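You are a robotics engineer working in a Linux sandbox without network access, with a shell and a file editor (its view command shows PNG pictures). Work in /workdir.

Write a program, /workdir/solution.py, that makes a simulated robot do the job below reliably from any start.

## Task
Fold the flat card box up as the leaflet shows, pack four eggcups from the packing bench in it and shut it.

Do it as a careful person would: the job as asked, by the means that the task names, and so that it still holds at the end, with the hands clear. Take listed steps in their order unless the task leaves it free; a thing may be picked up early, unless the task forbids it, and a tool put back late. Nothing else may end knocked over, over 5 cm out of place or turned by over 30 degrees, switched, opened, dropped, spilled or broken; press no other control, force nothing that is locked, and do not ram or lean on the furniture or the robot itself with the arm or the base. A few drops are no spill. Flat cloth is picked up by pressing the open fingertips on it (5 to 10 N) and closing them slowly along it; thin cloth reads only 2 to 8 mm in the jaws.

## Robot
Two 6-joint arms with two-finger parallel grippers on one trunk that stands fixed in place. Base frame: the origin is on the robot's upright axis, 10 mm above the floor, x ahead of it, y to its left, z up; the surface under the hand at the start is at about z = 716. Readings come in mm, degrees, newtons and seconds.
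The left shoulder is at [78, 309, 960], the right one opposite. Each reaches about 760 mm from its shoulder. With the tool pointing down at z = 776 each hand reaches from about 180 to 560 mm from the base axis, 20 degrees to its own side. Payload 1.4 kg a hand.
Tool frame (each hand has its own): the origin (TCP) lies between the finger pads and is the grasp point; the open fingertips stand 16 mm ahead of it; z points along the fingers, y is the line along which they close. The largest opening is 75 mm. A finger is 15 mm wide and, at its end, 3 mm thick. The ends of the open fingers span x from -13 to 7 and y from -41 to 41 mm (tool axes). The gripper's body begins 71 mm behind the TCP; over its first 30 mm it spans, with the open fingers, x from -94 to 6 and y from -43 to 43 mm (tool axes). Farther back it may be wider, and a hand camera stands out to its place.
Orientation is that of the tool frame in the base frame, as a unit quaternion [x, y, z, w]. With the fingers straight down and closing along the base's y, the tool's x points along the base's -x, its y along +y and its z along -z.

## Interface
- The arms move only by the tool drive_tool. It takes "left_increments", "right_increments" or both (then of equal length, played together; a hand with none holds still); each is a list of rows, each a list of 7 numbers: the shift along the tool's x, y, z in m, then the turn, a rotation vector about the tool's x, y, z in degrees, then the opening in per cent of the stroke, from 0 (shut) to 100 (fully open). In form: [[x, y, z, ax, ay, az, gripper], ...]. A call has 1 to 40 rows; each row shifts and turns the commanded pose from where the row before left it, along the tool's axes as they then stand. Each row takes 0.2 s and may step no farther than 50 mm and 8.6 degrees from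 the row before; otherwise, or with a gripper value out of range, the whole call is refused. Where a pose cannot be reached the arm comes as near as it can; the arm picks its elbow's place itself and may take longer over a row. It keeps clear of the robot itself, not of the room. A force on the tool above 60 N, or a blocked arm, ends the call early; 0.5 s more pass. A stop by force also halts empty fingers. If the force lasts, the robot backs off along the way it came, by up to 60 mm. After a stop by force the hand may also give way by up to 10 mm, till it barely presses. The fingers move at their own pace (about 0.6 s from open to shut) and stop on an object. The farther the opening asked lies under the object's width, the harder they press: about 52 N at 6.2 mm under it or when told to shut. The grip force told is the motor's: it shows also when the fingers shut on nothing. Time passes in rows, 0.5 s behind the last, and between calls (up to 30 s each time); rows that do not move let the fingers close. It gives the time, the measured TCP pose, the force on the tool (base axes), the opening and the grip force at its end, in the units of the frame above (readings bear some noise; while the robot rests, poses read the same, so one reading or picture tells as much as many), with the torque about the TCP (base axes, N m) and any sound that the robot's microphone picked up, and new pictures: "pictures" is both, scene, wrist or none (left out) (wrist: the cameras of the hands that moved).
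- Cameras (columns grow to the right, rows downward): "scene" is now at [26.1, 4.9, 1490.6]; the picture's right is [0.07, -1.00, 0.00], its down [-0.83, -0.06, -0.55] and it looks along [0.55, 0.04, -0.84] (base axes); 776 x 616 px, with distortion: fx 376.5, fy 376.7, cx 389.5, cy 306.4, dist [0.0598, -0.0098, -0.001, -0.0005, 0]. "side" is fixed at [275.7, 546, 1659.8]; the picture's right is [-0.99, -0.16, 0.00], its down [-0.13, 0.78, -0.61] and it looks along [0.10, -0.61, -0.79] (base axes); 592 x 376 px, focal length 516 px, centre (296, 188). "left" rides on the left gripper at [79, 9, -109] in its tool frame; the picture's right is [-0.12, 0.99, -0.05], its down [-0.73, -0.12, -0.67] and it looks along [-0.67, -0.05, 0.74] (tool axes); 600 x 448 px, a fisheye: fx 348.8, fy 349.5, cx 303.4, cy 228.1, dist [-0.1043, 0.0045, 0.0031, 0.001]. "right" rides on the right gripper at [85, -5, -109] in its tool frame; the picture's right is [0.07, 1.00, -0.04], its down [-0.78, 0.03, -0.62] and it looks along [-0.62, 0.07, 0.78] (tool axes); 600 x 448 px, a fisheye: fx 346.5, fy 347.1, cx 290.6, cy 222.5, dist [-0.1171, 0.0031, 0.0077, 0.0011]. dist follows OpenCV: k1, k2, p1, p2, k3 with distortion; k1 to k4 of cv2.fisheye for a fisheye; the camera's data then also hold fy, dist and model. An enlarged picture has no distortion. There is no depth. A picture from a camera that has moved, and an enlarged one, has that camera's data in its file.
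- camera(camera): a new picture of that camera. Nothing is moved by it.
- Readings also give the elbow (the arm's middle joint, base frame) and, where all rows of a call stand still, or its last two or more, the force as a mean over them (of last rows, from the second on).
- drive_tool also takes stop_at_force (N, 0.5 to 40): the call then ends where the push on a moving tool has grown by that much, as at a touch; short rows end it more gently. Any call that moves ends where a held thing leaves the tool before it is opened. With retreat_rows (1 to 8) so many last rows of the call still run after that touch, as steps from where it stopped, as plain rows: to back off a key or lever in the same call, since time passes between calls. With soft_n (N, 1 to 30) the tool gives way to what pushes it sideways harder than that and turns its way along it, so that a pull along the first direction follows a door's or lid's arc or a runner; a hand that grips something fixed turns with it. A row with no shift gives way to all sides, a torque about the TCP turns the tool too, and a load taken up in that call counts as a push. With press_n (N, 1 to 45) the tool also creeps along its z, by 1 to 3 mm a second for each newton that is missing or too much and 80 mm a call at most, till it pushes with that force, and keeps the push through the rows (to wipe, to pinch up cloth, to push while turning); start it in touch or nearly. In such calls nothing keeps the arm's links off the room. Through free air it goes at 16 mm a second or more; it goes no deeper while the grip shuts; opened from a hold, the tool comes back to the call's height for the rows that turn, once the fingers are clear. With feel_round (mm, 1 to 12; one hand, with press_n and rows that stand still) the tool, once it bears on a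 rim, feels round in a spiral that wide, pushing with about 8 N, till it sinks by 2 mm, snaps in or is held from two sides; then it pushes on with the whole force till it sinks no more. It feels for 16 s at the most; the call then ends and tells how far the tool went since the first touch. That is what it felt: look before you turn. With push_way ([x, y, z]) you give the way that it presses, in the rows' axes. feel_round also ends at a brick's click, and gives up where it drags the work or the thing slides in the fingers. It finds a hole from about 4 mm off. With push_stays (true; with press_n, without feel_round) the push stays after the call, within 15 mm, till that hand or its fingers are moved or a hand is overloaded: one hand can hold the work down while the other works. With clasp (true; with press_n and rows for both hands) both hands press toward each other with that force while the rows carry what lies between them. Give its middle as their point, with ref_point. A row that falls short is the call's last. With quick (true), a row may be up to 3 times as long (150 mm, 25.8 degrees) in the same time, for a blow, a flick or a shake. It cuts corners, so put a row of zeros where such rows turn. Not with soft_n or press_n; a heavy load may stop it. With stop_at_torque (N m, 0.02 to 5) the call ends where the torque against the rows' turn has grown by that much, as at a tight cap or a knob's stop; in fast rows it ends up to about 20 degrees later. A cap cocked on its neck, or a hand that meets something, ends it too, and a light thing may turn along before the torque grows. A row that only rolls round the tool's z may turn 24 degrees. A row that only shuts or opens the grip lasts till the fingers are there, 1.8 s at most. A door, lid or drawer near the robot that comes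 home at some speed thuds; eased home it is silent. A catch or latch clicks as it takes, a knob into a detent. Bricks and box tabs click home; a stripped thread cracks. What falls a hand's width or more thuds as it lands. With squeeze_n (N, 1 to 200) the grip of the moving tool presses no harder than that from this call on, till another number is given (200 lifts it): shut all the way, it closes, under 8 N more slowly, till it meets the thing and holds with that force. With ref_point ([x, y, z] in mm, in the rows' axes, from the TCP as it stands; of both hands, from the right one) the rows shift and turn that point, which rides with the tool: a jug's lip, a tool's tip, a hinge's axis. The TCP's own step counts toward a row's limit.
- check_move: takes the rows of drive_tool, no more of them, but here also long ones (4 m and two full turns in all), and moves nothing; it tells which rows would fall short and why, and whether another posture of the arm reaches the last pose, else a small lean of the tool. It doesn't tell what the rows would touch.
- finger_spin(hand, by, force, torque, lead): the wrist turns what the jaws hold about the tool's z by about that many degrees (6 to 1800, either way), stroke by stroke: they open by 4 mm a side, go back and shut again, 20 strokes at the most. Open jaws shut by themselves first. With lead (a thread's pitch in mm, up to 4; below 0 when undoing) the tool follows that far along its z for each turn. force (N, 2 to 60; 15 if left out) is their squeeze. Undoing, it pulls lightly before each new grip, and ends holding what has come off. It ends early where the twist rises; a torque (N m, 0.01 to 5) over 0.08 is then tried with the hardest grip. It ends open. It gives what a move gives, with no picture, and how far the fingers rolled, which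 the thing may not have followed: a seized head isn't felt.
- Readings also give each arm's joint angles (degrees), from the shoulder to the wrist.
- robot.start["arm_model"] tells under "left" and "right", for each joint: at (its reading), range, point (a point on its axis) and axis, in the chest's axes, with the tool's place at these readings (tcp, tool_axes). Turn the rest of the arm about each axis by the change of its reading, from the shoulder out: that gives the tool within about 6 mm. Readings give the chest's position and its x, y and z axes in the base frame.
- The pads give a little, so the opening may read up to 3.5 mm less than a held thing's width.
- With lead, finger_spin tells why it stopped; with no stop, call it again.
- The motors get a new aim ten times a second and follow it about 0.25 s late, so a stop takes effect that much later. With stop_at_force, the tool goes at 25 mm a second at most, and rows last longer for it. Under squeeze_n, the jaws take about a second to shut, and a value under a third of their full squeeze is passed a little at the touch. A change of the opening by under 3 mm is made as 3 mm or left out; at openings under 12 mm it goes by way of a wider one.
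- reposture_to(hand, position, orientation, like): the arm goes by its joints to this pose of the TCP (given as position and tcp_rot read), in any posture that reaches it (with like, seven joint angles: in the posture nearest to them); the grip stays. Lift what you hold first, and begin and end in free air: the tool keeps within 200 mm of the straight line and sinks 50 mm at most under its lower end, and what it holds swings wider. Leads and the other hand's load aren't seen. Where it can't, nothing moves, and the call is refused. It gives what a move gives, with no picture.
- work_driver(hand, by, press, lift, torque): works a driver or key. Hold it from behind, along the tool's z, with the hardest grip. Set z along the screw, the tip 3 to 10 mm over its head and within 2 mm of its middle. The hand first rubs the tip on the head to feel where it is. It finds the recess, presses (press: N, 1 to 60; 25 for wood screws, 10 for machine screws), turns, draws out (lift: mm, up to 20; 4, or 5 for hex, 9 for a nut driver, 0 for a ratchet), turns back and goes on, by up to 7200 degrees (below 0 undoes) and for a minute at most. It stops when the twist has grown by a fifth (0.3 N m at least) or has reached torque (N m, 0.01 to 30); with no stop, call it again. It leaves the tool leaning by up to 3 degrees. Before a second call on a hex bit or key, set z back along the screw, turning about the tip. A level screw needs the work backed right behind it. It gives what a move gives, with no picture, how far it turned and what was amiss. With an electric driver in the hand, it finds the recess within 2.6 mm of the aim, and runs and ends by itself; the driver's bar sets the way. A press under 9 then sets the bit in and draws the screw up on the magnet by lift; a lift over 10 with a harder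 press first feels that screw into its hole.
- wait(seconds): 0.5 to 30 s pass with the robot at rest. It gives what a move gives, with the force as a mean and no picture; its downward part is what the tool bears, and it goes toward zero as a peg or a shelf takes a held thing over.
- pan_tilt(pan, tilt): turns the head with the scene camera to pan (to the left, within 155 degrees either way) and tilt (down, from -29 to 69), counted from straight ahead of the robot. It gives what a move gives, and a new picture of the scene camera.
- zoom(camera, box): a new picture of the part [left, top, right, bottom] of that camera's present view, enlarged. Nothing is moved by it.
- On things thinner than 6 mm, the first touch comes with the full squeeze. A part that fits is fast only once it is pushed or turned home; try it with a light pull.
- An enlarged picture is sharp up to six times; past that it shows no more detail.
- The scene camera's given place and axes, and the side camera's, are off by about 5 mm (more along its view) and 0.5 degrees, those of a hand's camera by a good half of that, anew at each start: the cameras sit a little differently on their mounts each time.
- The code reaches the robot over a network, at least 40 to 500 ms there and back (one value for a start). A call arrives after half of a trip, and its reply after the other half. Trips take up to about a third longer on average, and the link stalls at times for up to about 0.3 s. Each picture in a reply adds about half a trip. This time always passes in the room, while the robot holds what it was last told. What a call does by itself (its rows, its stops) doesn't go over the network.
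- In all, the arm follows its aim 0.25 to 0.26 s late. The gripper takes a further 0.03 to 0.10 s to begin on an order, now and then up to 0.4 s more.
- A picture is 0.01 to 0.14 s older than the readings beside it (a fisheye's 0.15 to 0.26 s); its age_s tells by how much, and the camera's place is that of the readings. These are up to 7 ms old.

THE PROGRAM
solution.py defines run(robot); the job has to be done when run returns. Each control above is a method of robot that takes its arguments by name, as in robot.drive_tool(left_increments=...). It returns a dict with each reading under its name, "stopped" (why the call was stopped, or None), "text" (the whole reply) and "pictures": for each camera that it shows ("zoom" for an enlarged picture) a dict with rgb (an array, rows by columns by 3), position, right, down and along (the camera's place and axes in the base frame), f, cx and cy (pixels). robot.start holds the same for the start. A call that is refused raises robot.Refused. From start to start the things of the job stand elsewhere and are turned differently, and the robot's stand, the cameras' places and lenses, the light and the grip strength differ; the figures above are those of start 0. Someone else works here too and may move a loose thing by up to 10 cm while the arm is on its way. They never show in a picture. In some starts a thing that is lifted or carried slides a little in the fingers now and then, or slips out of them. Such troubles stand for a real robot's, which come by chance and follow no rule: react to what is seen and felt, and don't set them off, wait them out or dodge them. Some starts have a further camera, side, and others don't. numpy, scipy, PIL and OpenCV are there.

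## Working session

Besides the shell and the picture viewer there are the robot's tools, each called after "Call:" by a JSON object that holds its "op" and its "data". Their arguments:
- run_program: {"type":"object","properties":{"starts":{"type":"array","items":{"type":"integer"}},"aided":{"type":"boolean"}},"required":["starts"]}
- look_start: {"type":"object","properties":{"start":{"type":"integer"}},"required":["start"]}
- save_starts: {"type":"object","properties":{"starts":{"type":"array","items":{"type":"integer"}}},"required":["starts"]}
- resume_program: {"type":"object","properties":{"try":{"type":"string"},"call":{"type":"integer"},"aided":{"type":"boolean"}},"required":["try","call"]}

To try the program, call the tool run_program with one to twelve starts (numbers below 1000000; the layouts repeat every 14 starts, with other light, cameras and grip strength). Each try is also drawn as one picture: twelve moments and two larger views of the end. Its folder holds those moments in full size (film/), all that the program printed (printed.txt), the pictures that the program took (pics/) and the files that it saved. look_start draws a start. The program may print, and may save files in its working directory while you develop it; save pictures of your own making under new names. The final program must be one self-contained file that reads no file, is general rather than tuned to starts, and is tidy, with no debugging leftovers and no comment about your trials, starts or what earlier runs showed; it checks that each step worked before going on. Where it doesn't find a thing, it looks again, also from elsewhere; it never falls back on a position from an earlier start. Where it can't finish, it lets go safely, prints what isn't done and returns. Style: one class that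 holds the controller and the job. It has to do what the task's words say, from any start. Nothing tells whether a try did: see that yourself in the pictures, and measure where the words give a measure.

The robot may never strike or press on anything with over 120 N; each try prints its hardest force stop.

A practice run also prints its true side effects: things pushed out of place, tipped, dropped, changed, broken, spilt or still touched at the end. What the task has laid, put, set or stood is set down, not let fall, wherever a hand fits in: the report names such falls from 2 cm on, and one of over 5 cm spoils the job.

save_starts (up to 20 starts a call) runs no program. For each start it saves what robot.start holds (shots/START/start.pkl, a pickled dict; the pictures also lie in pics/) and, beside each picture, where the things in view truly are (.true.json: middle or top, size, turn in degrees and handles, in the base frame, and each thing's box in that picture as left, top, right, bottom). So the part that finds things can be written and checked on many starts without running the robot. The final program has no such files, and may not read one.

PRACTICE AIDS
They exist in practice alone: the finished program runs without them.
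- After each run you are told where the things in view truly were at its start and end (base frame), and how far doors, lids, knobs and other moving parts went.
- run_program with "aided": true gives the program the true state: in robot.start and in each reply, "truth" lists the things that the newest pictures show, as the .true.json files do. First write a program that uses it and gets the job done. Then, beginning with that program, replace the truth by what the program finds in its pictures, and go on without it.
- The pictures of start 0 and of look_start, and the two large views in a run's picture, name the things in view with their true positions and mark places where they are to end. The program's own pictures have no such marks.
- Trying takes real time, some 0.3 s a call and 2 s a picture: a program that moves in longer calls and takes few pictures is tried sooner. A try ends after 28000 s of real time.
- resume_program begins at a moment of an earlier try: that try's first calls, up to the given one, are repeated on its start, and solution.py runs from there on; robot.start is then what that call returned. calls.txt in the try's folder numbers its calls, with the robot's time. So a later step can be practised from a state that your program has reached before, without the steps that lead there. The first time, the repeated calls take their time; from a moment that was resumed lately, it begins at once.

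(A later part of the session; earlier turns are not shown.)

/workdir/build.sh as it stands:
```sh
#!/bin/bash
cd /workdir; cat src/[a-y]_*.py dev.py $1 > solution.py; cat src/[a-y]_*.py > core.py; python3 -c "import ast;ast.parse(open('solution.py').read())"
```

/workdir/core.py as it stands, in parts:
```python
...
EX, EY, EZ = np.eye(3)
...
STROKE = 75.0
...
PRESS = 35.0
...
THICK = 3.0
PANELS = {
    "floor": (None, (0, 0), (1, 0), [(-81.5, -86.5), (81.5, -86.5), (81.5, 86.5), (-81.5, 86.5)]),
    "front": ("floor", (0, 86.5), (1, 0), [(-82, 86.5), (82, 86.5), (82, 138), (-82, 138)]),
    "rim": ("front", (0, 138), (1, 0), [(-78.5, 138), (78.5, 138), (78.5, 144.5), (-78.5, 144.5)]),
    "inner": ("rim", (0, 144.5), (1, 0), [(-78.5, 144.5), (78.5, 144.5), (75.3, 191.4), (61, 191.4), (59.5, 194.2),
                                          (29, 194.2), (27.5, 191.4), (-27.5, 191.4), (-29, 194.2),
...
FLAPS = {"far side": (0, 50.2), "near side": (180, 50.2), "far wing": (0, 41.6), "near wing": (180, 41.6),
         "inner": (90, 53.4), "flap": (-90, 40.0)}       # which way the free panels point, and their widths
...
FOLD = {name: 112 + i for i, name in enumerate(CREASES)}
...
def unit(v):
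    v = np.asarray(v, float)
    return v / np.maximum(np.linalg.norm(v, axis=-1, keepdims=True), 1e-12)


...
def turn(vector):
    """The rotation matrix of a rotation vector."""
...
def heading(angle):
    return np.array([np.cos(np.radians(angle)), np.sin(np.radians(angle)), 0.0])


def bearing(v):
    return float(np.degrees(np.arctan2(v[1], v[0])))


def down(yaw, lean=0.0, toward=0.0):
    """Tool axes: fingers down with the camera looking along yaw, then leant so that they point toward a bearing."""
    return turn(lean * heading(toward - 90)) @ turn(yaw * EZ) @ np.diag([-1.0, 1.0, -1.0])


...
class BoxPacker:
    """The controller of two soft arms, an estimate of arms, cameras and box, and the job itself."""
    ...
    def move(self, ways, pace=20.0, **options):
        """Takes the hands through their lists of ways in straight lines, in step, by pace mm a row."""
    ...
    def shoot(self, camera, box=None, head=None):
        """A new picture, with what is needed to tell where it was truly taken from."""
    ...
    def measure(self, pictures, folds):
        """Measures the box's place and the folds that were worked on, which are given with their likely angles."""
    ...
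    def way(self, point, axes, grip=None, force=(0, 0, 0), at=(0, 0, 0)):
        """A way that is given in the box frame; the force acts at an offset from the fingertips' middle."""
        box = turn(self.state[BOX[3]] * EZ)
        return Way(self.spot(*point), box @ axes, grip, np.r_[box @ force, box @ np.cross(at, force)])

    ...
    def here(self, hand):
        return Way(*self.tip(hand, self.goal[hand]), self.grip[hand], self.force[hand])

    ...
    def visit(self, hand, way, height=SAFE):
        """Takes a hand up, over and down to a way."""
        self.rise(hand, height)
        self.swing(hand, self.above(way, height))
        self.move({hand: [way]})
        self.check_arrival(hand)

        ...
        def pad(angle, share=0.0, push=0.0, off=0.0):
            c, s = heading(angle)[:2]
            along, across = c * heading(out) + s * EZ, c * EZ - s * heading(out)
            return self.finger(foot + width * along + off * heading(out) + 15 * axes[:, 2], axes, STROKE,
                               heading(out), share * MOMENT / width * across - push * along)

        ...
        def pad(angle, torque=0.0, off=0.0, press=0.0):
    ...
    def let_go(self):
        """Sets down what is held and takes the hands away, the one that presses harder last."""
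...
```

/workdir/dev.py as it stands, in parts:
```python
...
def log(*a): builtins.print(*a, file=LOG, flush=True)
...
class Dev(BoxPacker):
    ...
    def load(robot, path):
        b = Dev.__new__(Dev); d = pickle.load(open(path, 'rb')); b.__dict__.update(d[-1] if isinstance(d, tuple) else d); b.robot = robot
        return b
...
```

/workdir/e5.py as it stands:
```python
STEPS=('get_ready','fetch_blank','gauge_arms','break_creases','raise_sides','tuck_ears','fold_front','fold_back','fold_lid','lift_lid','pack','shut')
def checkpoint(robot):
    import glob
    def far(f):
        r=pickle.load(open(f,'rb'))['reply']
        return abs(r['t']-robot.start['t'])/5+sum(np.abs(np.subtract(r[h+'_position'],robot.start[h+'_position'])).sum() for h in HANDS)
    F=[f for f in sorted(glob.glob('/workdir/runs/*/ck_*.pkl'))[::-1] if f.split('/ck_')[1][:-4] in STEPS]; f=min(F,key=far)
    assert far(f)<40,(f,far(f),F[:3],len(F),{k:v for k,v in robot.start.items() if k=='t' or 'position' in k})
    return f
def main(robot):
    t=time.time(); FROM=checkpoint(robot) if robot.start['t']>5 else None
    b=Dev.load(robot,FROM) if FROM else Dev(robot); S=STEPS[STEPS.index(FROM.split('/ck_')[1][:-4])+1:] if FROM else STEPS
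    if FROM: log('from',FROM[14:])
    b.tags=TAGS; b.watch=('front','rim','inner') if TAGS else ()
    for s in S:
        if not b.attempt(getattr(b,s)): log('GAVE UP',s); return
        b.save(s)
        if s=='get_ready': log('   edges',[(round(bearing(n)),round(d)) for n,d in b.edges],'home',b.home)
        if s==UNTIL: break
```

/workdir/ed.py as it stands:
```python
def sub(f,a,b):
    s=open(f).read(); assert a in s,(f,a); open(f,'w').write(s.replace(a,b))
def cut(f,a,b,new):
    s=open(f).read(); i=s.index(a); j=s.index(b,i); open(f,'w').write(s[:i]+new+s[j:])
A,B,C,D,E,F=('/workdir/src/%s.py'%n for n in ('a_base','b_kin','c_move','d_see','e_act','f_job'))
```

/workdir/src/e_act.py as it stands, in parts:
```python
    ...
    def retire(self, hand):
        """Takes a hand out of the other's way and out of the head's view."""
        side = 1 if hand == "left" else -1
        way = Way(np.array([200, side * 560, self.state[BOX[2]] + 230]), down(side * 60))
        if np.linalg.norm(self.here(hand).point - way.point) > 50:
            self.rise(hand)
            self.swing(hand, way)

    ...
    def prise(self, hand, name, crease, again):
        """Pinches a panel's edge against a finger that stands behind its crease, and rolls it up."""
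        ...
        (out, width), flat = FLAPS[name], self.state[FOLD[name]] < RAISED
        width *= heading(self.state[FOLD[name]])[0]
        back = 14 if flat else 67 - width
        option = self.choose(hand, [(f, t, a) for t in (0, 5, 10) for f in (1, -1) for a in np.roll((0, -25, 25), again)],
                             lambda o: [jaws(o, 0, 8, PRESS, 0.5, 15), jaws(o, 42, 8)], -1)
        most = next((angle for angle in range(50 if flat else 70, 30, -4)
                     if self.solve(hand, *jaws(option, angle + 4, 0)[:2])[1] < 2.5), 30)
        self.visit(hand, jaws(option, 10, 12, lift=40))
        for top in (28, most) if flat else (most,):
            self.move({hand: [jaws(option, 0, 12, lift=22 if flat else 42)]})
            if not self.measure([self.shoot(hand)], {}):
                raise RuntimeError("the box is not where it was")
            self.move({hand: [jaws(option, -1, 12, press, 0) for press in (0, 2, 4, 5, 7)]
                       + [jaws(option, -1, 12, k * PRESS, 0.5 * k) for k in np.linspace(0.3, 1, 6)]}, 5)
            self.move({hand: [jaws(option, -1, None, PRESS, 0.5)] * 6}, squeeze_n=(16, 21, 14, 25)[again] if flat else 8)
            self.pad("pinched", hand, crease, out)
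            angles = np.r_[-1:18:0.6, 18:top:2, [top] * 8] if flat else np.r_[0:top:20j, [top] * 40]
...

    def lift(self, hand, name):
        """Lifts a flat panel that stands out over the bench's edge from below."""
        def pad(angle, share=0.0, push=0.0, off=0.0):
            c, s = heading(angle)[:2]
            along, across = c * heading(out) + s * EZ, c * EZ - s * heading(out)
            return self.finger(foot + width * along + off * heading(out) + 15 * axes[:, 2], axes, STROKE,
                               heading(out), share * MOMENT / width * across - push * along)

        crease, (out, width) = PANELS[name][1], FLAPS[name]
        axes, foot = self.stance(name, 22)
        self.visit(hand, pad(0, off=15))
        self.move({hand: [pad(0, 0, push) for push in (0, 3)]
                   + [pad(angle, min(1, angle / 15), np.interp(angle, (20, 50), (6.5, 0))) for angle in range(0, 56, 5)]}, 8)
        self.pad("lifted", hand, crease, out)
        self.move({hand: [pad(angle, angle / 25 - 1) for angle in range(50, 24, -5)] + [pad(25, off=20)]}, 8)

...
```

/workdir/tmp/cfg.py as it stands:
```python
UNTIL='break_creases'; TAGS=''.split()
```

```bash
cd /workdir && cat > e9.py <<'EOF'
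def trial(b,name,tilt=0,flip=1,P=35,sq=17,back=14,lat=0.04,sh=0.5,along=0,a0=-1,top=22,spare=12,rate=1.5,yaw=0,stops=(),shr=1.0):
    self=b; hand='right'; b.watch=(name,); x,y=PANELS[name][1]; crease=(x,{'far wing':-230,'near wing':-230,'near side':-40}.get(name,y)); out,width=FLAPS[name]
    def jaws(angle, spare=None, press=0.0, share=1.0, lift=0.0):
        u=back + width * heading(angle)[0]; h=width * heading(angle)[1] - THICK
        span = u * heading(out) + h * EZ + (back+width)*np.tan(np.radians(yaw))*heading(out+90)
        grip = min(STROKE, np.linalg.norm(span) + (spare or 0)); o=bearing(span)
        axes = turn(np.degrees(np.arcsin(unit(span)[2])) * heading(o - 90)) @ down(o + 90 * flip, tilt, o + 90 * flip)
        foot = np.r_[crease, THICK + lift + 7 * abs(np.sin(np.radians(tilt)))] + along * heading(out + 90) - back * heading(out)
        return self.way(foot + grip / 2 * unit(span), axes, 0 if spare is None else grip,
                        -press * (EZ + lat * (spare is None) * heading(out)), -share * span / 2)
    def L(t): b.pad('x '+t,hand,crease,out)
    self.visit(hand, jaws(10, spare, lift=40)); self.move({hand: [jaws(0, spare, lift=22)]}); BoxPacker.measure(b,[self.shoot(hand)], {})
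    self.move({hand: [jaws(a0, spare, press, 0) for press in (0, 3, 5)]+[jaws(a0, spare, k * P, sh * k) for k in (0.4, 0.6,0.8, 1)]}, 5)
    self.move({hand: [jaws(a0, None, P, sh)] * 6}, 5, squeeze_n=sq); L('pinch')
    lo=0
    for a in (*stops,top):
        self.move({hand: [jaws(k, None, P,shr) for k in np.r_[lo:a:rate,a]]}); L('a%d'%a); lo=a
        if b.reply['right_opening']<20: break
    self.move({hand: [jaws(k * lo, 2, 24) for k in (0.95, 0.85, 0.7, 0.55)] + [jaws(lo / 3, 12, press) for press in (24, 12, 0, 0)] + [jaws(lo / 3, 12, lift=6)]}, squeeze_n=200)
def main(robot):
    b=Dev.load(robot,'/workdir/runs/092_start161/ck_gauge_arms.pkl'); b.tags=['x']
    for name,k in TRIALS:
        log('TRIAL',name,k)
        try: trial(b,name,**{'flip':-1 if name=='near wing' else 1,**k})
        except RuntimeError as e: log('ERR',e); b.let_go()
EOF
cat > tmp/tr.py <<'EOF'
TRIALS=[('far wing',dict(rate=4)),('flap',dict(yaw=12)),('near side',dict(stops=(4,7,9,11,13,15,18))),('near wing',dict(yaw=12)),('near wing',dict(yaw=-12))]
EOF
cat > t9.sh <<'EOF'
#!/bin/bash
cd /workdir; cut -c1-150 $(ls -d runs/*/ | tail -1)log.txt | sed 's/    \. [0-9]* x//; s/ Fv [-0-9.]*//; s/ 73[0-9] / /'
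EOF
chmod +x t9.sh; ./build.sh "e4.py tmp/cfg.py e5.py tmp/tr.py e9.py"
```

```text
(no output)
```

Call:
{"op": "resume_program", "data": {"try": "092_start161", "call": 242, "aided": true}}

```text
start 161: the program ran to its end; ended at 691 s after 43 calls; force stops 0; side effects: none; picture: runs/095_start161/film.png
truly, at the start (base frame, mm): flat card box middle [410.0, -264.0, 732.0], turned -178.0 degrees; eggcup middle [476.0, -15.0, 748.0], turned 152.0 degrees; flat card box inside top [410.0, -265.0, 733.0], turned -178.0 degrees; eggcup middle [283.0, -34.0, 748.0], turned 6.0 degrees; eggcup middle [377.0, 135.0, 748.0], turned 31.0 degrees; eggcup middle [589.0, 118.0, 748.0], turned -136.0 degrees; flat card box right front ear middle [299.0, -156.0, 732.0], turned to -0.0 degrees (shut 90.0, open 0.0); flat card box front wall middle [405.0, -151.0, 732.0], turned to -0.0 degrees (shut 90.0, open 0.0); flat card box right side middle [303.0, -268.0, 732.0], turned to -0.0 degrees (shut 90.0, open 0.0); flat card box wall top middle [404.0, -122.0, 732.0], turned to -0.0 degrees (shut 90.0, open 0.0); flat card box inner wall middle [403.0, -94.0, 732.0], turned to -0.0 degrees (shut 90.0, open 0.0); flat card box left front ear middle [512.0, -147.0, 732.0], turned to -0.0 degrees (shut 90.0, open 0.0); flat card box left side middle [517.0, -259.0, 732.0], turned to -0.0 degrees (shut 90.0, open 0.0); flat card box right back ear middle [308.0, -380.0, 732.0], turned to 0.0 degrees (shut 90.0, open 0.0); flat card box back wall middle [415.0, -376.0, 732.0], turned to -0.0 degrees (shut 90.0, open 0.0); flat card box left back ear middle [522.0, -371.0, 732.0], turned to 0.0 degrees (shut 90.0, open 0.0)
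truly, at the end (base frame, mm): flat card box middle [392.0, -12.0, 732.0], turned 180.0 degrees; eggcup middle [594.0, 298.0, 748.0], turned -178.0 degrees; flat card box inside top [392.0, -13.0, 733.0], turned 180.0 degrees; eggcup middle [596.0, 220.0, 748.0], turned 45.0 degrees; eggcup middle [663.0, 269.0, 748.0], turned 65.0 degrees; eggcup middle [589.0, 118.0, 748.0], turned -136.0 degrees; flat card box right lid wing middle [294.0, -234.0, 732.0], turned to 0.5 degrees (shut 90.0, open 0.0); flat card box lid middle [391.0, -231.0, 732.0], turned to 0.0 degrees (shut 90.0, open 0.0); flat card box right back ear middle [284.0, -123.0, 732.0], turned to 0.7 degrees (shut 90.0, open 0.0); flat card box lid flap middle [391.0, -333.0, 732.0], turned to 0.7 degrees (shut 90.0, open 0.0); flat card box back wall middle [391.0, -124.0, 732.0], turned to -0.0 degrees (shut 90.0, open 0.0); flat card box left lid wing middle [488.0, -234.0, 733.0], turned to 4.4 degrees (shut 90.0, open 0.0); flat card box left back ear middle [478.0, -124.0, 757.0], turned to 0.0 degrees (shut 90.0, open 0.0); flat card box right side middle [285.0, -11.0, 732.0], turned to 0.1 degrees (shut 90.0, open 0.0); paperweight middle [295.0, 743.0, 777.0], turned 3.0 degrees; flat card box left side middle [478.0, -12.0, 757.0], turned to 78.8 degrees (shut 90.0, open 0.0)
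truly, parts that move: flat card box right front ear turns from 90 (shut) to 0 (open) degrees: -0 at the start, -0 to 0.5 on the way, 0.5 at the end; flat card box front wall turns from 90 (shut) to 0 (open) degrees: -0 at the start, -0 to 0.6 on the way, 0.5 at the end; flat card box right side turns from 90 (shut) to 0 (open) degrees: -0 at the start, -0 to 0.1 on the way, 0.1 at the end; flat card box wall top turns from 90 (shut) to 0 (open) degrees: -0 at the start, -0 to -0 on the way, -0 at the end; flat card box inner wall turns from 90 (shut) to 0 (open) degrees: -0 at the start, -0.2 to -0 on the way, -0.2 at the end; flat card box left front ear turns from 90 (shut) to 0 (open) degrees: -0 at the start, -0.1 to -0 on the way, -0.1 at the end; flat card box left side turns from 90 (shut) to 0 (open) degrees: -0 at the start, -0 to 79 on the way, 78.8 at the end; flat card box right back ear turns from 90 (shut) to 0 (open) degrees: 0 at the start, 0 to 0.7 on the way, 0.7 at the end
```

```bash
cd /workdir && ./t9.sh
```

```text
TRIAL far wing {'rate': 4}
 pinch u 39.0 v 2 z -5.4 Fu -2.2 Fz -34.3 g 49.5 14 T[395 -9 0 t0] FW=1.6
 a22 u 37.5 v 3 z 8.7 Fu -3.7 Fz -31.6 g 41.9 8 T[395 -9 0 t0] FW=19.9
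TRIAL flap {'yaw': 12}
 pinch u 42.5 v 9 z -1.8 Fu -1.6 Fz -33.5 g 54.5 12 T[395 -14 0 t0] flap=0.2
 a22 u 27.7 v 7 z 9.5 Fu -2.1 Fz -34.2 g 28.1 0 T[395 -14 0 t0] flap=0.6
TRIAL near side {'stops': (4, 7, 9, 11, 13, 15, 18)}
ERR the right hand cannot reach [296. -50. 812.]
TRIAL near wing {'yaw': 12}
   >> 272 right hand out of reach, approached as far as the arm can: row 10 (row 10: the arm would meet the robot's body; short by 6.0 mm and 1.0 degr
ERR a move was cut short: right hand out of reach, approached as far as the arm can
TRIAL near wing {'yaw': -12}
 pinch u 46.9 v -10 z -1.5 Fu -0.8 Fz -35.1 g 55.1 14 T[393 -12 0 t0] NW=0.1
 a22 u 10.5 v -4 z 6.6 Fu -1.4 Fz -33.7 g 15.5 0 T[392 -11 0 t0] NW=0.5
```

```bash
cd /workdir && sed -i "s/-1 if name=='near wing' else 1/-1 if 'near' in name else 1/" e9.py && cat > tmp/tr.py <<'EOF'
TRIALS=[('flap',dict(stops=(4,7,9,11,13,15,18))),('flap',dict(rate=5,back=20,sq=19)),('near side',dict(sh=0,a0=-3,rate=2)),('near wing',dict(rate=6,back=20,sq=19))]
EOF
./build.sh "e4.py tmp/cfg.py e5.py tmp/tr.py e9.py"
```

```text
(no output)
```

Call:
{"op": "resume_program", "data": {"try": "092_start161", "call": 242, "aided": true}}

```text
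start 161: the program ran to its end; ended at 687 s after 57 calls; force stops 0; side effects: none; picture: runs/096_start161/film.png
truly, at the start (base frame, mm): flat card box middle [410.0, -264.0, 732.0], turned -178.0 degrees; eggcup middle [476.0, -15.0, 748.0], turned 152.0 degrees; flat card box inside top [410.0, -265.0, 733.0], turned -178.0 degrees; eggcup middle [283.0, -34.0, 748.0], turned 6.0 degrees; eggcup middle [377.0, 135.0, 748.0], turned 31.0 degrees; eggcup middle [589.0, 118.0, 748.0], turned -136.0 degrees; flat card box right front ear middle [299.0, -156.0, 732.0], turned to -0.0 degrees (shut 90.0, open 0.0); flat card box front wall middle [405.0, -151.0, 732.0], turned to -0.0 degrees (shut 90.0, open 0.0); flat card box right side middle [303.0, -268.0, 732.0], turned to -0.0 degrees (shut 90.0, open 0.0); flat card box wall top middle [404.0, -122.0, 732.0], turned to -0.0 degrees (shut 90.0, open 0.0); flat card box inner wall middle [403.0, -94.0, 732.0], turned to -0.0 degrees (shut 90.0, open 0.0); flat card box left front ear middle [512.0, -147.0, 732.0], turned to -0.0 degrees (shut 90.0, open 0.0); flat card box left side middle [517.0, -259.0, 732.0], turned to -0.0 degrees (shut 90.0, open 0.0); flat card box right back ear middle [308.0, -380.0, 732.0], turned to 0.0 degrees (shut 90.0, open 0.0); flat card box back wall middle [415.0, -376.0, 732.0], turned to -0.0 degrees (shut 90.0, open 0.0); flat card box left back ear middle [522.0, -371.0, 732.0], turned to 0.0 degrees (shut 90.0, open 0.0)
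truly, at the end (base frame, mm): flat card box middle [397.0, -12.0, 732.0], turned -179.0 degrees; eggcup middle [594.0, 298.0, 748.0], turned -178.0 degrees; flat card box inside top [397.0, -13.0, 733.0], turned -179.0 degrees; eggcup middle [596.0, 220.0, 748.0], turned 45.0 degrees; eggcup middle [663.0, 269.0, 748.0], turned 65.0 degrees; eggcup middle [589.0, 118.0, 748.0], turned -136.0 degrees; flat card box right lid wing middle [304.0, -236.0, 732.0], turned to 0.2 degrees (shut 90.0, open 0.0); flat card box inner wall middle [394.0, 158.0, 732.0], turned to -0.2 degrees (shut 90.0, open 0.0); flat card box wall top middle [395.0, 129.0, 732.0], turned to -0.0 degrees (shut 90.0, open 0.0); flat card box lid middle [401.0, -231.0, 732.0], turned to 0.0 degrees (shut 90.0, open 0.0); flat card box front wall middle [395.0, 101.0, 732.0], turned to 0.3 degrees (shut 90.0, open 0.0); flat card box left front ear middle [482.0, 102.0, 757.0], turned to -0.1 degrees (shut 90.0, open 0.0); flat card box right back ear middle [292.0, -125.0, 732.0], turned to 0.7 degrees (shut 90.0, open 0.0); flat card box lid flap middle [403.0, -333.0, 733.0], turned to 4.4 degrees (shut 90.0, open 0.0); flat card box right front ear middle [288.0, 99.0, 732.0], turned to 0.5 degrees (shut 90.0, open 0.0); flat card box back wall middle [399.0, -124.0, 732.0], turned to -0.0 degrees (shut 90.0, open 0.0)
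truly, parts that move: flat card box right front ear turns from 90 (shut) to 0 (open) degrees: -0 at the start, -0 to 0.5 on the way, 0.5 at the end; flat card box front wall turns from 90 (shut) to 0 (open) degrees: -0 at the start, -0 to 0.6 on the way, 0.3 at the end; flat card box right side turns from 90 (shut) to 0 (open) degrees: -0 at the start, -0 to 1.1 on the way, 1.1 at the end; flat card box wall top turns from 90 (shut) to 0 (open) degrees: -0 at the start, -0 to -0 on the way, -0 at the end; flat card box inner wall turns from 90 (shut) to 0 (open) degrees: -0 at the start, -0.2 to -0 on the way, -0.2 at the end; flat card box left front ear turns from 90 (shut) to 0 (open) degrees: -0 at the start, -0.1 to -0 on the way, -0.1 at the end; flat card box left side turns from 90 (shut) to 0 (open) degrees: -0 at the start, -0 to 79 on the way, 78.7 at the end; flat card box right back ear turns from 90 (shut) to 0 (open) degrees: 0 at the start, 0 to 0.7 on the way, 0.7 at the end
```

```bash
cd /workdir && ./t9.sh
```

```text
TRIAL flap {'stops': (4, 7, 9, 11, 13, 15, 18)}
 pinch u 42.8 v -4 z -1.1 Fu -1.6 Fz -33.4 g 50.8 12 T[394 -14 0 t0] flap=0.1
 a4 u 42.8 v -3 z 2.6 Fu -2.0 Fz -33.3 g 41.2 14 T[394 -14 0 t0] flap=5.8
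 a7 u 42.6 v -3 z 4.2 Fu -2.2 Fz -33.1 g 41.2 14 T[394 -14 0 t0] flap=7.8
 a9 u 42.4 v -3 z 5.6 Fu -2.3 Fz -33.1 g 40.9 13 T[394 -14 0 t0] flap=9.1
 a11 u 42.1 v -3 z 6.6 Fu -2.3 Fz -33.6 g 39.9 15 T[394 -14 0 t0] flap=10.9
 a13 u 41.8 v -3 z 7.9 Fu -2.6 Fz -31.8 g 39.9 15 T[394 -14 0 t0] flap=11.6
 a15 u 41.9 v -2 z 9.1 Fu -2.8 Fz -32.0 g 39.9 14 T[394 -14 0 t0] flap=13.0
 a18 u 41.8 v -2 z 9.4 Fu -2.8 Fz -33.1 g 39.9 14 T[394 -14 0 t0] flap=15.4
 a22 u 41.5 v -2 z 11.2 Fu -2.9 Fz -33.3 g 39.9 14 T[394 -14 0 t0] flap=18.4
TRIAL flap {'rate': 5, 'back': 20, 'sq': 19}
 pinch u 41.5 v -5 z -2.5 Fu -1.5 Fz -32.2 g 56.4 15 T[394 -16 0 t0] flap=5.6
 a22 u 40.4 v -5 z 11.2 Fu -2.8 Fz -32.9 g 45.5 8 T[394 -16 0 t0] flap=18.8
TRIAL near side {'sh': 0, 'a0': -3, 'rate': 2}
 pinch u 56.8 v 5 z -1.6 Fu -1.5 Fz -36.2 g 54.5 10 T[390 -13 0 t0] NS=0.0
   !! gap 12 trunk 78
 a22 u 37.8 v 6 z 9.4 Fu -1.3 Fz -33.6 g 29.0 0 T[389 -13 0 t0] NS=0.8
   !! gap 14 trunk 66
TRIAL near wing {'rate': 6, 'back': 20, 'sq': 19}
 pinch u 45.8 v 2 z -1.6 Fu -0.7 Fz -36.9 g 56.8 15 T[397 -11 1 t0] NW=0.3
 a22 u 29.6 v 2 z 9.9 Fu -1.1 Fz -33.8 g 40.6 0 T[397 -11 1 t0] NW=0.2
```

```bash
cd /workdir && python3 - <<'EOF'
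s=open('e9.py').read()
s=s.replace("""    for a in (*stops,top):
        self.move({hand: [jaws(k, None, P,shr) for k in np.r_[lo:a:rate,a]]}); L('a%d'%a); lo=a""","""    for a,f in stops:
        self.move({hand: [jaws(k, None, P,shr) for k in np.r_[[lo]*dw,lo:a:rate,a]]},squeeze_n=f); L('a%d'%a); lo=a""").replace("shr=1.0)","shr=1.0,dw=2)")
open('e9.py','w').write(s)
EOF
cat > tmp/tr.py <<'EOF'
K=dict(sq=15,stops=((8,15),(20,23),(28,17)),lat=0.08)
TRIALS=[('flap',K),('near side',K),('near wing',K),('far wing',K)]
EOF
./build.sh "e4.py tmp/cfg.py e5.py tmp/tr.py e9.py"
```

```text
(no output)
```

Call:
{"op": "resume_program", "data": {"try": "092_start161", "call": 242, "aided": true}}

```text
start 161: the program ran to its end; ended at 702 s after 59 calls; force stops 0; side effects: none; picture: runs/097_start161/film.png
truly, at the start (base frame, mm): flat card box middle [410.0, -264.0, 732.0], turned -178.0 degrees; eggcup middle [476.0, -15.0, 748.0], turned 152.0 degrees; flat card box inside top [410.0, -265.0, 733.0], turned -178.0 degrees; eggcup middle [283.0, -34.0, 748.0], turned 6.0 degrees; eggcup middle [377.0, 135.0, 748.0], turned 31.0 degrees; eggcup middle [589.0, 118.0, 748.0], turned -136.0 degrees; flat card box right front ear middle [299.0, -156.0, 732.0], turned to -0.0 degrees (shut 90.0, open 0.0); flat card box front wall middle [405.0, -151.0, 732.0], turned to -0.0 degrees (shut 90.0, open 0.0); flat card box right side middle [303.0, -268.0, 732.0], turned to -0.0 degrees (shut 90.0, open 0.0); flat card box wall top middle [404.0, -122.0, 732.0], turned to -0.0 degrees (shut 90.0, open 0.0); flat card box inner wall middle [403.0, -94.0, 732.0], turned to -0.0 degrees (shut 90.0, open 0.0); flat card box left front ear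 middle [512.0, -147.0, 732.0], turned to -0.0 degrees (shut 90.0, open 0.0); flat card box left side middle [517.0, -259.0, 732.0], turned to -0.0 degrees (shut 90.0, open 0.0); flat card box right back ear middle [308.0, -380.0, 732.0], turned to 0.0 degrees (shut 90.0, open 0.0); flat card box back wall middle [415.0, -376.0, 732.0], turned to -0.0 degrees (shut 90.0, open 0.0); flat card box left back ear middle [522.0, -371.0, 732.0], turned to 0.0 degrees (shut 90.0, open 0.0)
truly, at the end (base frame, mm): flat card box middle [400.0, -10.0, 732.0], turned -178.0 degrees; eggcup middle [594.0, 298.0, 748.0], turned -178.0 degrees; flat card box inside top [400.0, -11.0, 733.0], turned -178.0 degrees; eggcup middle [596.0, 220.0, 748.0], turned 45.0 degrees; eggcup middle [663.0, 269.0, 748.0], turned 65.0 degrees; eggcup middle [589.0, 118.0, 748.0], turned -136.0 degrees; flat card box left lid wing middle [504.0, -229.0, 732.0], turned to 0.1 degrees (shut 90.0, open 0.0); flat card box inner wall middle [394.0, 160.0, 732.0], turned to -0.2 degrees (shut 90.0, open 0.0); flat card box wall top middle [395.0, 131.0, 732.0], turned to -0.1 degrees (shut 90.0, open 0.0); flat card box front wall middle [396.0, 103.0, 732.0], turned to 0.3 degrees (shut 90.0, open 0.0); flat card box lid middle [407.0, -229.0, 732.0], turned to 0.0 degrees (shut 90.0, open 0.0); flat card box left front ear middle [482.0, 106.0, 757.0], turned to -0.1 degrees (shut 90.0, open 0.0); flat card box left back ear middle [490.0, -118.0, 757.0], turned to 0.0 degrees (shut 90.0, open 0.0); flat card box lid flap middle [410.0, -331.0, 734.0], turned to 5.3 degrees (shut 90.0, open 0.0); flat card box right front ear middle [289.0, 99.0, 732.0], turned to 0.5 degrees (shut 90.0, open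 0.0); flat card box back wall middle [403.0, -122.0, 732.0], turned to -0.0 degrees (shut 90.0, open 0.0)
truly, parts that move: flat card box right front ear turns from 90 (shut) to 0 (open) degrees: -0 at the start, -0 to 0.5 on the way, 0.5 at the end; flat card box front wall turns from 90 (shut) to 0 (open) degrees: -0 at the start, -0 to 0.6 on the way, 0.3 at the end; flat card box right side turns from 90 (shut) to 0 (open) degrees: -0 at the start, -0 to 6.8 on the way, 0 at the end; flat card box wall top turns from 90 (shut) to 0 (open) degrees: -0 at the start, -0.1 to -0 on the way, -0.1 at the end; flat card box inner wall turns from 90 (shut) to 0 (open) degrees: -0 at the start, -0.2 to -0 on the way, -0.2 at the end; flat card box left front ear turns from 90 (shut) to 0 (open) degrees: -0 at the start, -0.1 to -0 on the way, -0.1 at the end; flat card box left side turns from 90 (shut) to 0 (open) degrees: -0 at the start, -0 to 79 on the way, 78.7 at the end; flat card box right back ear turns from 90 (shut) to 0 (open) degrees: 0 at the start, 0 to 1 on the way, 0.9 at the end
```

```bash
cd /workdir && ./t9.sh
```

```text
TRIAL flap {'sq': 15, 'stops': ((8, 15), (20, 23), (28, 17)), 'lat': 0.08}
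 pinch u 42.2 v -5 z -1.8 Fu -3.0 Fz -32.8 g 52.1 9 T[395 -14 0 t0] flap=0.0
 a8 u 42.1 v -5 z 4.0 Fu -3.2 Fz -33.2 g 51.2 12 T[395 -14 0 t0] flap=7.2
 a20 u 41.3 v -4 z 9.9 Fu -4.4 Fz -32.8 g 39.6 21 T[395 -14 0 t0] flap=16.8
 a28 u 40.9 v -4 z 14.0 Fu -5.3 Fz -31.4 g 39.6 20 T[395 -14 0 t0] flap=22.6
TRIAL near side {'sq': 15, 'stops': ((8, 15), (20, 23), (28, 17)), 'lat': 0.08}
 pinch u 55.1 v 5 z -1.8 Fu -2.4 Fz -35.4 g 61.4 12 T[392 -11 0 t0] NS=0.0
 a8 u 54.5 v 4 z 3.9 Fu -2.2 Fz -36.1 g 61.1 10 T[392 -11 0 t0] NS=6.8
   !! gap 13 trunk 90
 a20 u 34.8 v 9 z 8.0 Fu -2.4 Fz -33.2 g 28.4 0 T[392 -11 0 t0] NS=0.1
   !! gap 6 trunk 108
 a28 u 7.1 v 6 z 4.7 Fu -2.6 Fz -33.0 g 0.0 6 T[391 -11 0 t0] NS=0.0
   !! gap 7 trunk 69
TRIAL near wing {'sq': 15, 'stops': ((8, 15), (20, 23), (28, 17)), 'lat': 0.08}
 pinch u 46.3 v 2 z -1.7 Fu -2.2 Fz -35.5 g 50.5 15 T[397 -10 0 t0] NW=0.3
 a8 u 44.8 v 1 z 4.4 Fu -2.1 Fz -37.0 g 50.2 12 T[397 -10 0 t0] NW=7.8
 a20 u 44.3 v 2 z 12.0 Fu -2.6 Fz -34.9 g 39.6 21 T[397 -10 0 t0] NW=16.4
   >> 284 stopped in row 1 (right hand): the held thing left the tool; the commanded pose is now the measured one
 a28 u 20.5 v 1 z 4.4 Fu -3.2 Fz -32.1 g 0.0 41 T[396 -10 0 t0] NW=0.0
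TRIAL far wing {'sq': 15, 'stops': ((8, 15), (20, 23), (28, 17)), 'lat': 0.08}
 pinch u 40.2 v 2 z -5.7 Fu -3.6 Fz -34.5 g 50.2 15 T[401 -10 3 t0] FW=1.4
 a8 u 39.6 v 3 z 0.7 Fu -4.1 Fz -33.3 g 49.5 12 T[401 -10 3 t0] FW=9.6
 a20 u 11.3 v 0 z -0.3 Fu -5.3 Fz -32.4 g 10.9 0 T[401 -10 3 t0] FW=0.1
```

```bash
cd /workdir && cat > tmp/ed1.py <<'EOF'
from ed import *
cut(E,"        for top in (28, most) if flat else (most,):","    def lift(self, hand, name):",'''        tops = ((7, 18, 31) if again else (26,)) * flat                  # each pass lets the next take the edge deeper
        for top in (*tops, most):
            self.move({hand: [jaws(option, 0, 12, lift=22 if flat else 42)]})
            if not self.measure([self.shoot(hand)], {}):
                raise RuntimeError("the box is not where it was")
            self.move({hand: [jaws(option, -1, 12, press, 0) for press in (0, 2, 4, 5, 7)]
                       + [jaws(option, -1, 12, k * PRESS, 0.5 * k) for k in np.linspace(0.3, 1, 6)]}, 5)
            self.move({hand: [jaws(option, -1, None, PRESS, 0.5)] * 6}, squeeze_n=(18, 16, 20, 15)[again] if flat else 8)
            self.pad("pinched", hand, crease, out)
            self.move({hand: [jaws(option, angle, None, np.clip(51 - 0.6 * angle, 24, PRESS), min(1, 0.8 + angle / 6))
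                              for angle in np.r_[-1:2:0.6, 2:top:2.2, [top] * (40 if not flat else 1 + top // 7)]]})
            self.pad("a %d" % top, hand, crease, out)
            slipped = self.reply[hand + "_opening"] < 20
            self.move({hand: [jaws(option, k * top, 2, 24) for k in (0.95, 0.85, 0.7, 0.55)]
                       + [jaws(option, top / 3, 12, press) for press in (24, 12, 0, 0)]
                       + [jaws(option, top / 3, 12, lift=6)]}, squeeze_n=200)
            if slipped:
                return
            self.state[FOLD[name]] += top / (2 * len(tops) + 2)

''')
EOF
./py tmp/ed1.py && sed -n '/def prise/,/def lift/p' src/e_act.py | tail -32 | head -14 && cat > e10.py <<'EOF'
def main(robot):
    b=Dev.load(robot,'/workdir/runs/092_start161/ck_gauge_arms.pkl'); b.tags=['a']
    for name,crease in (('flap',(0,-299)),('near side',(-81.5,-40)),('near wing',(-77,-230)),('far wing',(77,-230))):
        b.watch=(name,); log('TRIAL',name); b.measure=lambda *a: BoxPacker.measure(b,*a); b.shoot=lambda *a,**k: BoxPacker.shoot(b,*a,**k)
        b.retire('left'); b.prise('right',name,crease,1)
EOF
./build.sh "e4.py tmp/cfg.py e5.py e10.py"
```

```text
            return self.way(foot + grip / 2 * unit(span), axes, 0 if spare is None else grip,
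                            -press * (EZ + 0.04 * (spare is None) * heading(out)), -share * span / 2)

        (out, width), flat = FLAPS[name], self.state[FOLD[name]] < RAISED
        width *= heading(self.state[FOLD[name]])[0]
        back = 14 if flat else 67 - width
        option = self.choose(hand, [(f, t, a) for t in (0, 5, 10) for f in (1, -1) for a in np.roll((0, -25, 25), again)],
                             lambda o: [jaws(o, 0, 8, PRESS, 0.5, 15), jaws(o, 42, 8)], -1)
        most = next((angle for angle in range(50 if flat else 70, 30, -4)
                     if self.solve(hand, *jaws(option, angle + 4, 0)[:2])[1] < 2.5), 30)
        self.visit(hand, jaws(option, 10, 12, lift=40))
        tops = ((7, 18, 31) if again else (26,)) * flat                  # each pass lets the next take the edge deeper
        for top in (*tops, most):
            self.move({hand: [jaws(option, 0, 12, lift=22 if flat else 42)]})
```

Call:
{"op": "resume_program", "data": {"try": "092_start161", "call": 242, "aided": true}}

```text
start 161: the program ran to its end; ended at 608 s after 4 calls; force stops 0; side effects: none; picture: runs/098_start161/film.png
truly, at the start (base frame, mm): flat card box middle [410.0, -264.0, 732.0], turned -178.0 degrees; eggcup middle [476.0, -15.0, 748.0], turned 152.0 degrees; flat card box inside top [410.0, -265.0, 733.0], turned -178.0 degrees; eggcup middle [283.0, -34.0, 748.0], turned 6.0 degrees; eggcup middle [377.0, 135.0, 748.0], turned 31.0 degrees; eggcup middle [589.0, 118.0, 748.0], turned -136.0 degrees; flat card box right front ear middle [299.0, -156.0, 732.0], turned to -0.0 degrees (shut 90.0, open 0.0); flat card box front wall middle [405.0, -151.0, 732.0], turned to -0.0 degrees (shut 90.0, open 0.0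); flat card box right side middle [303.0, -268.0, 732.0], turned to -0.0 degrees (shut 90.0, open 0.0); flat card box wall top middle [404.0, -122.0, 732.0], turned to -0.0 degrees (shut 90.0, open 0.0); flat card box inner wall middle [403.0, -94.0, 732.0], turned to -0.0 degrees (shut 90.0, open 0.0); flat card box left front ear middle [512.0, -147.0, 732.0], turned to -0.0 degrees (shut 90.0, open 0.0); flat card box left side middle [517.0, -259.0, 732.0], turned to -0.0 degrees (shut 90.0, open 0.0); flat card box right back ear middle [308.0, -380.0, 732.0], turned to 0.0 degrees (shut 90.0, open 0.0); flat card box back wall middle [415.0, -376.0, 732.0], turned to -0.0 degrees (shut 90.0, open 0.0); flat card box left back ear middle [522.0, -371.0, 732.0], turned to 0.0 degrees (shut 90.0, open 0.0)
truly, at the end (base frame, mm): flat card box middle [395.0, -9.0, 732.0], turned -180.0 degrees; eggcup middle [594.0, 298.0, 748.0], turned -178.0 degrees; flat card box inside top [395.0, -11.0, 733.0], turned -180.0 degrees; eggcup middle [596.0, 220.0, 748.0], turned 45.0 degrees; eggcup middle [663.0, 269.0, 748.0], turned 65.0 degrees; eggcup middle [589.0, 118.0, 748.0], turned -136.0 degrees; flat card box lid flap middle [396.0, -331.0, 732.0], turned to -0.0 degrees (shut 90.0, open 0.0); flat card box lid middle [395.0, -228.0, 732.0], turned to 0.1 degrees (shut 90.0, open 0.0); flat card box left lid wing middle [492.0, -231.0, 732.0], turned to 1.4 degrees (shut 90.0, open 0.0); flat card box right lid wing middle [298.0, -232.0, 732.0], turned to 0.0 degrees (shut 90.0, open 0.0); flat card box back wall middle [395.0, -121.0, 732.0], turned to -0.1 degrees (shut 90.0, open 0.0); flat card box left back ear middle [481.0, -120.0, 757.0], turned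 to 0.0 degrees (shut 90.0, open 0.0); flat card box right back ear middle [288.0, -121.0, 732.0], turned to 0.7 degrees (shut 90.0, open 0.0); paperweight middle [295.0, 743.0, 777.0], turned 3.0 degrees; folded green t-shirt middle [248.0, 757.0, 759.0]; folded green t-shirt middle [254.0, 752.0, 740.0]
truly, parts that move: flat card box right front ear turns from 90 (shut) to 0 (open) degrees: -0 at the start, -0 to 0.5 on the way, 0.5 at the end; flat card box front wall turns from 90 (shut) to 0 (open) degrees: -0 at the start, -0 to 0.6 on the way, 0.6 at the end; flat card box right side turns from 90 (shut) to 0 (open) degrees: -0 at the start, -0 to 0.1 on the way, 0.1 at the end; flat card box wall top turns from 90 (shut) to 0 (open) degrees: -0 at the start, -0 to -0 on the way, -0 at the end; flat card box inner wall turns from 90 (shut) to 0 (open) degrees: -0 at the start, -0.2 to -0 on the way, -0.2 at the end; flat card box left front ear turns from 90 (shut) to 0 (open) degrees: -0 at the start, -0.1 to -0 on the way, -0.1 at the end; flat card box left side turns from 90 (shut) to 0 (open) degrees: -0 at the start, -0 to 79 on the way, 79 at the end; flat card box right back ear turns from 90 (shut) to 0 (open) degrees: 0 at the start, 0 to 0.7 on the way, 0.7 at the end
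```

```bash
cd /workdir && ./t9.sh | sed 's/    \. [0-9]*//'
```

```text
TRIAL flap
Traceback (most recent call last):
  File "solution.py", line 1697, in run
    try: main(robot)
         ~~~~^^^^^^^
  File "solution.py", line 1749, in main
    b.retire('left'); b.prise('right',name,crease,1)
                      ~~~~~~~^^^^^^^^^^^^^^^^^^^^^^^
  File "solution.py", line 894, in prise
    tops = ((7, 18, 31) if again else (26,)) * flat                  # each pass lets the next take the edge deeper
           ~~~~~~~~~~~~~~~~~~~~~~~~~~~~~~~~~~^~~~~~
TypeError: can't multiply sequence by non-int of type 'numpy.bool'
```

```bash
cd /workdir && cat > tmp/ed1.py <<'EOF'
from ed import *
sub(E,"tops = ((7, 18, 31) if again else (26,)) * flat                  #","tops = () if not flat else (7, 18, 31) if again else (26,)       #")
EOF
./py tmp/ed1.py; ./build.sh "e4.py tmp/cfg.py e5.py e10.py"
```

```text
(no output)
```

Call:
{"op": "resume_program", "data": {"try": "092_start161", "call": 242, "aided": true}}

```text
start 161: the program ran to its end; ended at 866 s after 118 calls; force stops 0; side effects: none; picture: runs/099_start161/film.png
truly, at the start (base frame, mm): flat card box middle [410.0, -264.0, 732.0], turned -178.0 degrees; eggcup middle [476.0, -15.0, 748.0], turned 152.0 degrees; flat card box inside top [410.0, -265.0, 733.0], turned -178.0 degrees; eggcup middle [283.0, -34.0, 748.0], turned 6.0 degrees; eggcup middle [377.0, 135.0, 748.0], turned 31.0 degrees; eggcup middle [589.0, 118.0, 748.0], turned -136.0 degrees; flat card box right front ear middle [299.0, -156.0, 732.0], turned to -0.0 degrees (shut 90.0, open 0.0); flat card box front wall middle [405.0, -151.0, 732.0], turned to -0.0 degrees (shut 90.0, open 0.0); flat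 card box right side middle [303.0, -268.0, 732.0], turned to -0.0 degrees (shut 90.0, open 0.0); flat card box wall top middle [404.0, -122.0, 732.0], turned to -0.0 degrees (shut 90.0, open 0.0); flat card box inner wall middle [403.0, -94.0, 732.0], turned to -0.0 degrees (shut 90.0, open 0.0); flat card box left front ear middle [512.0, -147.0, 732.0], turned to -0.0 degrees (shut 90.0, open 0.0); flat card box left side middle [517.0, -259.0, 732.0], turned to -0.0 degrees (shut 90.0, open 0.0); flat card box right back ear middle [308.0, -380.0, 732.0], turned to 0.0 degrees (shut 90.0, open 0.0); flat card box back wall middle [415.0, -376.0, 732.0], turned to -0.0 degrees (shut 90.0, open 0.0); flat card box left back ear middle [522.0, -371.0, 732.0], turned to 0.0 degrees (shut 90.0, open 0.0)
truly, at the end (base frame, mm): flat card box middle [387.0, -29.0, 732.0], turned -179.0 degrees; eggcup middle [594.0, 298.0, 748.0], turned -178.0 degrees; flat card box inside top [387.0, -30.0, 733.0], turned -179.0 degrees; eggcup middle [596.0, 220.0, 748.0], turned 45.0 degrees; eggcup middle [663.0, 269.0, 748.0], turned 65.0 degrees; eggcup middle [589.0, 118.0, 748.0], turned -136.0 degrees; flat card box left lid wing middle [488.0, -249.0, 732.0], turned to 0.2 degrees (shut 90.0, open 0.0); flat card box lid middle [391.0, -248.0, 732.0], turned to 0.0 degrees (shut 90.0, open 0.0); flat card box left back ear middle [476.0, -139.0, 757.0], turned to 0.0 degrees (shut 90.0, open 0.0); flat card box back wall middle [389.0, -141.0, 732.0], turned to -0.0 degrees (shut 90.0, open 0.0); flat card box lid flap middle [393.0, -349.0, 739.0], turned to 21.6 degrees (shut 90.0, open 0.0); flat card box right lid wing middle [296.0, -253.0, 739.0], turned to 21.3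 degrees (shut 90.0, open 0.0); flat card box left side middle [474.0, -27.0, 757.0], turned to 78.6 degrees (shut 90.0, open 0.0); flat card box right back ear middle [284.0, -142.0, 742.0], turned to 0.6 degrees (shut 90.0, open 0.0); leaflet middle [718.0, -205.0, 863.0], turned -73.0 degrees; paperweight middle [295.0, 743.0, 777.0], turned 3.0 degrees
truly, parts that move: flat card box right front ear turns from 90 (shut) to 0 (open) degrees: -0 at the start, -0 to 0.5 on the way, 0.5 at the end; flat card box front wall turns from 90 (shut) to 0 (open) degrees: -0 at the start, -0 to 0.6 on the way, 0.4 at the end; flat card box right side turns from 90 (shut) to 0 (open) degrees: -0 at the start, -0 to 52.2 on the way, 23.4 at the end; flat card box wall top turns from 90 (shut) to 0 (open) degrees: -0 at the start, -0 to -0 on the way, -0 at the end; flat card box inner wall turns from 90 (shut) to 0 (open) degrees: -0 at the start, -0.2 to -0 on the way, -0.2 at the end; flat card box left front ear turns from 90 (shut) to 0 (open) degrees: -0 at the start, -0.1 to -0 on the way, -0.1 at the end; flat card box left side turns from 90 (shut) to 0 (open) degrees: -0 at the start, -0 to 79 on the way, 78.6 at the end; flat card box right back ear turns from 90 (shut) to 0 (open) degrees: 0 at the start, 0 to 0.7 on the way, 0.6 at the end
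```

```bash
cd /workdir && ./t9.sh | sed 's/    \. [0-9]*//'
```

```text
TRIAL flap
 pinched u 42.5 v 23 z -2.8 Fu -1.5 Fz -33.5 g 52.5 11 T[395 -14 0 t0] flap=0.1
 a 7 u 42.1 v 21 z 2.6 Fu -1.8 Fz -31.8 g 51.5 12 T[395 -14 0 t0] flap=6.4
 pinched u 42.1 v 22 z -2.3 Fu -1.5 Fz -32.7 g 52.1 13 T[395 -18 0 t0] flap=1.0
 a 18 u 40.9 v 23 z 8.6 Fu -2.5 Fz -32.2 g 47.9 10 T[395 -18 0 t0] flap=16.5
 pinched u 42.1 v 23 z -1.9 Fu -1.5 Fz -33.3 g 52.5 10 T[395 -21 0 t0] flap=1.9
 a 31 u 39.6 v 26 z 19.1 Fu -3.1 Fz -31.5 g 39.9 13 T[395 -21 0 t0] flap=26.9
 pinched u 42.2 v 23 z -1.2 Fu -1.5 Fz -33.8 g 51.8 11 T[394 -24 0 t0] flap=9.0
 a 50 u 34.2 v 25 z 29.0 Fu -4.8 Fz -21.1 g 38.9 10 T[394 -24 0 t0] flap=49.0
TRIAL near side
 pinched u 55.5 v 28 z -1.6 Fu -1.0 Fz -36.0 g 62.4 10 T[391 -23 0 t0] NS=0.0
 a 7 u 54.9 v 28 z 3.6 Fu -0.7 Fz -35.3 g 61.7 13 T[391 -23 0 t0] NS=5.9
 pinched u 55.7 v 28 z -1.5 Fu -1.0 Fz -35.6 g 62.4 11 T[388 -23 0 t0] NS=0.4
 a 18 u 53.5 v 27 z 13.5 Fu -1.3 Fz -34.1 g 61.1 10 T[388 -23 0 t0] NS=16.2
 pinched u 54.8 v 28 z -1.7 Fu -1.0 Fz -36.3 g 62.0 12 T[386 -23 0 t0] NS=1.4
 a 31 u 48.0 v 26 z 25.6 Fu -1.9 Fz -32.7 g 47.9 13 T[386 -23 0 t0] NS=27.6
 pinched u 55.2 v 28 z -1.5 Fu -1.0 Fz -36.0 g 59.4 12 T[383 -24 0 t0] NS=9.5
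 a 50 u 40.1 v 26 z 36.8 Fu -3.8 Fz -21.2 g 46.5 14 T[383 -24 0 t0] NS=52.2
TRIAL near wing
   choose prise right (-1, 0, np.int64(-25)) room -1 trunk-1
 pinched u 46.3 v -24 z -1.5 Fu -0.8 Fz -35.4 g 51.8 12 T[386 -25 1 t0] NW=0.2
 a 7 u 46.1 v -24 z 3.6 Fu -0.6 Fz -36.0 g 51.5 11 T[386 -25 1 t0] NW=7.0
 pinched u 46.4 v -24 z -1.5 Fu -0.9 Fz -38.2 g 50.5 14 T[385 -26 1 t0] NW=1.0
 a 18 u 43.9 v -24 z 11.6 Fu -1.1 Fz -35.1 g 48.5 9 T[385 -26 1 t0] NW=17.3
 pinched u 46.1 v -23 z -1.5 Fu -0.8 Fz -36.7 g 50.8 11 T[385 -26 1 t0] NW=4.4
 a 31 u 40.9 v -24 z 20.6 Fu -1.6 Fz -32.2 g 39.6 14 T[385 -26 1 t0] NW=25.3
 pinched u 46.3 v -23 z -1.3 Fu -0.8 Fz -37.2 g 49.2 12 T[384 -27 1 t0] NW=8.1
 a 50 u 35.4 v -24 z 30.4 Fu -3.1 Fz -21.5 g 39.3 10 T[384 -27 1 t0] NW=48.4
TRIAL far wing
 pinched u 39.2 v 28 z -5.3 Fu -2.3 Fz -34.1 g 53.1 12 T[385 -28 1 t0] FW=1.4
 a 7 u 39.2 v 28 z 0.3 Fu -2.5 Fz -33.5 g 52.8 10 T[385 -28 1 t0] FW=8.8
 pinched u 40.0 v 27 z -5.4 Fu -2.2 Fz -33.4 g 50.8 13 T[386 -28 1 t0] FW=0.4
 a 18 u 11.6 v 27 z 1.6 Fu -3.0 Fz -33.7 g 22.1 0 T[386 -28 1 t0] FW=0.2
 pinched u 39.8 v 26 z -4.9 Fu -2.2 Fz -33.3 g 52.1 13 T[386 -28 1 t0] FW=0.4
 a 31 u -10.2 v 26 z -1.3 Fu -3.4 Fz -30.0 g 0.0 27 T[387 -28 1 t0] FW=0.2
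```

```bash
cd /workdir && cat > tmp/ed1.py <<'EOF'
from ed import *
cut(E,"        tops = () if not flat","    def lift(self, hand, name):",'''        trials = () if not flat else (7, 17, 29) if again else (25,)     # each lets the next take the edge deeper
        for top in (*trials, most):
            self.move({hand: [jaws(option, 0, 12, lift=22 if flat else 42)]})
            if not self.measure([self.shoot(hand)], {}):
                raise RuntimeError("the box is not where it was")
            self.move({hand: [jaws(option, -1, 12, press, 0) for press in (0, 2, 4, 5, 7)]
                       + [jaws(option, -1, 12, k * PRESS, 0.5 * k) for k in np.linspace(0.3, 1, 6)]}, 5)
            self.move({hand: [jaws(option, -1, None, PRESS, 0.5)] * 6}, squeeze_n=(18, 16, 20, 15)[again] if flat else 8)
            self.pad("pinched", hand, crease, out)
            self.move({hand: [jaws(option, angle, None, np.clip(51 - 0.6 * angle, 24, PRESS), min(1, 0.8 + angle / 6))
                              for angle in np.r_[-1:2:0.6, 2:top:2.2, [top] * (1 + top // 7 if flat else 40)]]})
            self.pad("a %d" % top, hand, crease, out)
            held = self.reply[hand + "_opening"] > width - 10
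            home = ([jaws(option, angle, None, PRESS) for angle in np.linspace(top, 0.4 * top, 8)] if top in trials
                    else [jaws(option, k * top, 2, 24) for k in (0.95, 0.85, 0.7, 0.55)])
            self.move({hand: home + [jaws(option, top / 3, 12, press) for press in (24, 24, 12, 0, 0)]
                       + [jaws(option, top / 3, 12, lift=6)]})
            if not held:
                break
            self.state[FOLD[name]] = max(self.state[FOLD[name]], top / 2 - 5)
        self.move({hand: [self.here(hand)]}, squeeze_n=200)

''')
EOF
./py tmp/ed1.py; ./build.sh "e4.py tmp/cfg.py e5.py e10.py"; grep -n "squeeze_n" src/*.py | cut -c1-60
```

```text
src/e_act.py:157:            self.move({hand: [jaws(option, 
src/e_act.py:170:        self.move({hand: [self.here(hand)]}
src/e_act.py:336:            self.move({"left": [pinch(min(2
src/e_act.py:361:        self.move({"left": [jaws] * 4 + [se
src/e_act.py:483:        self.move({"right": [jaws(option, 0
src/e_act.py:490:        self.move({"right": [jaws(option, 1
src/e_act.py:520:        self.move({"left": [self.cup_way(se
src/e_act.py:527:        self.move({"left": [self.here("left
src/f_job.py:131:                self.move({hand: [self.here
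```

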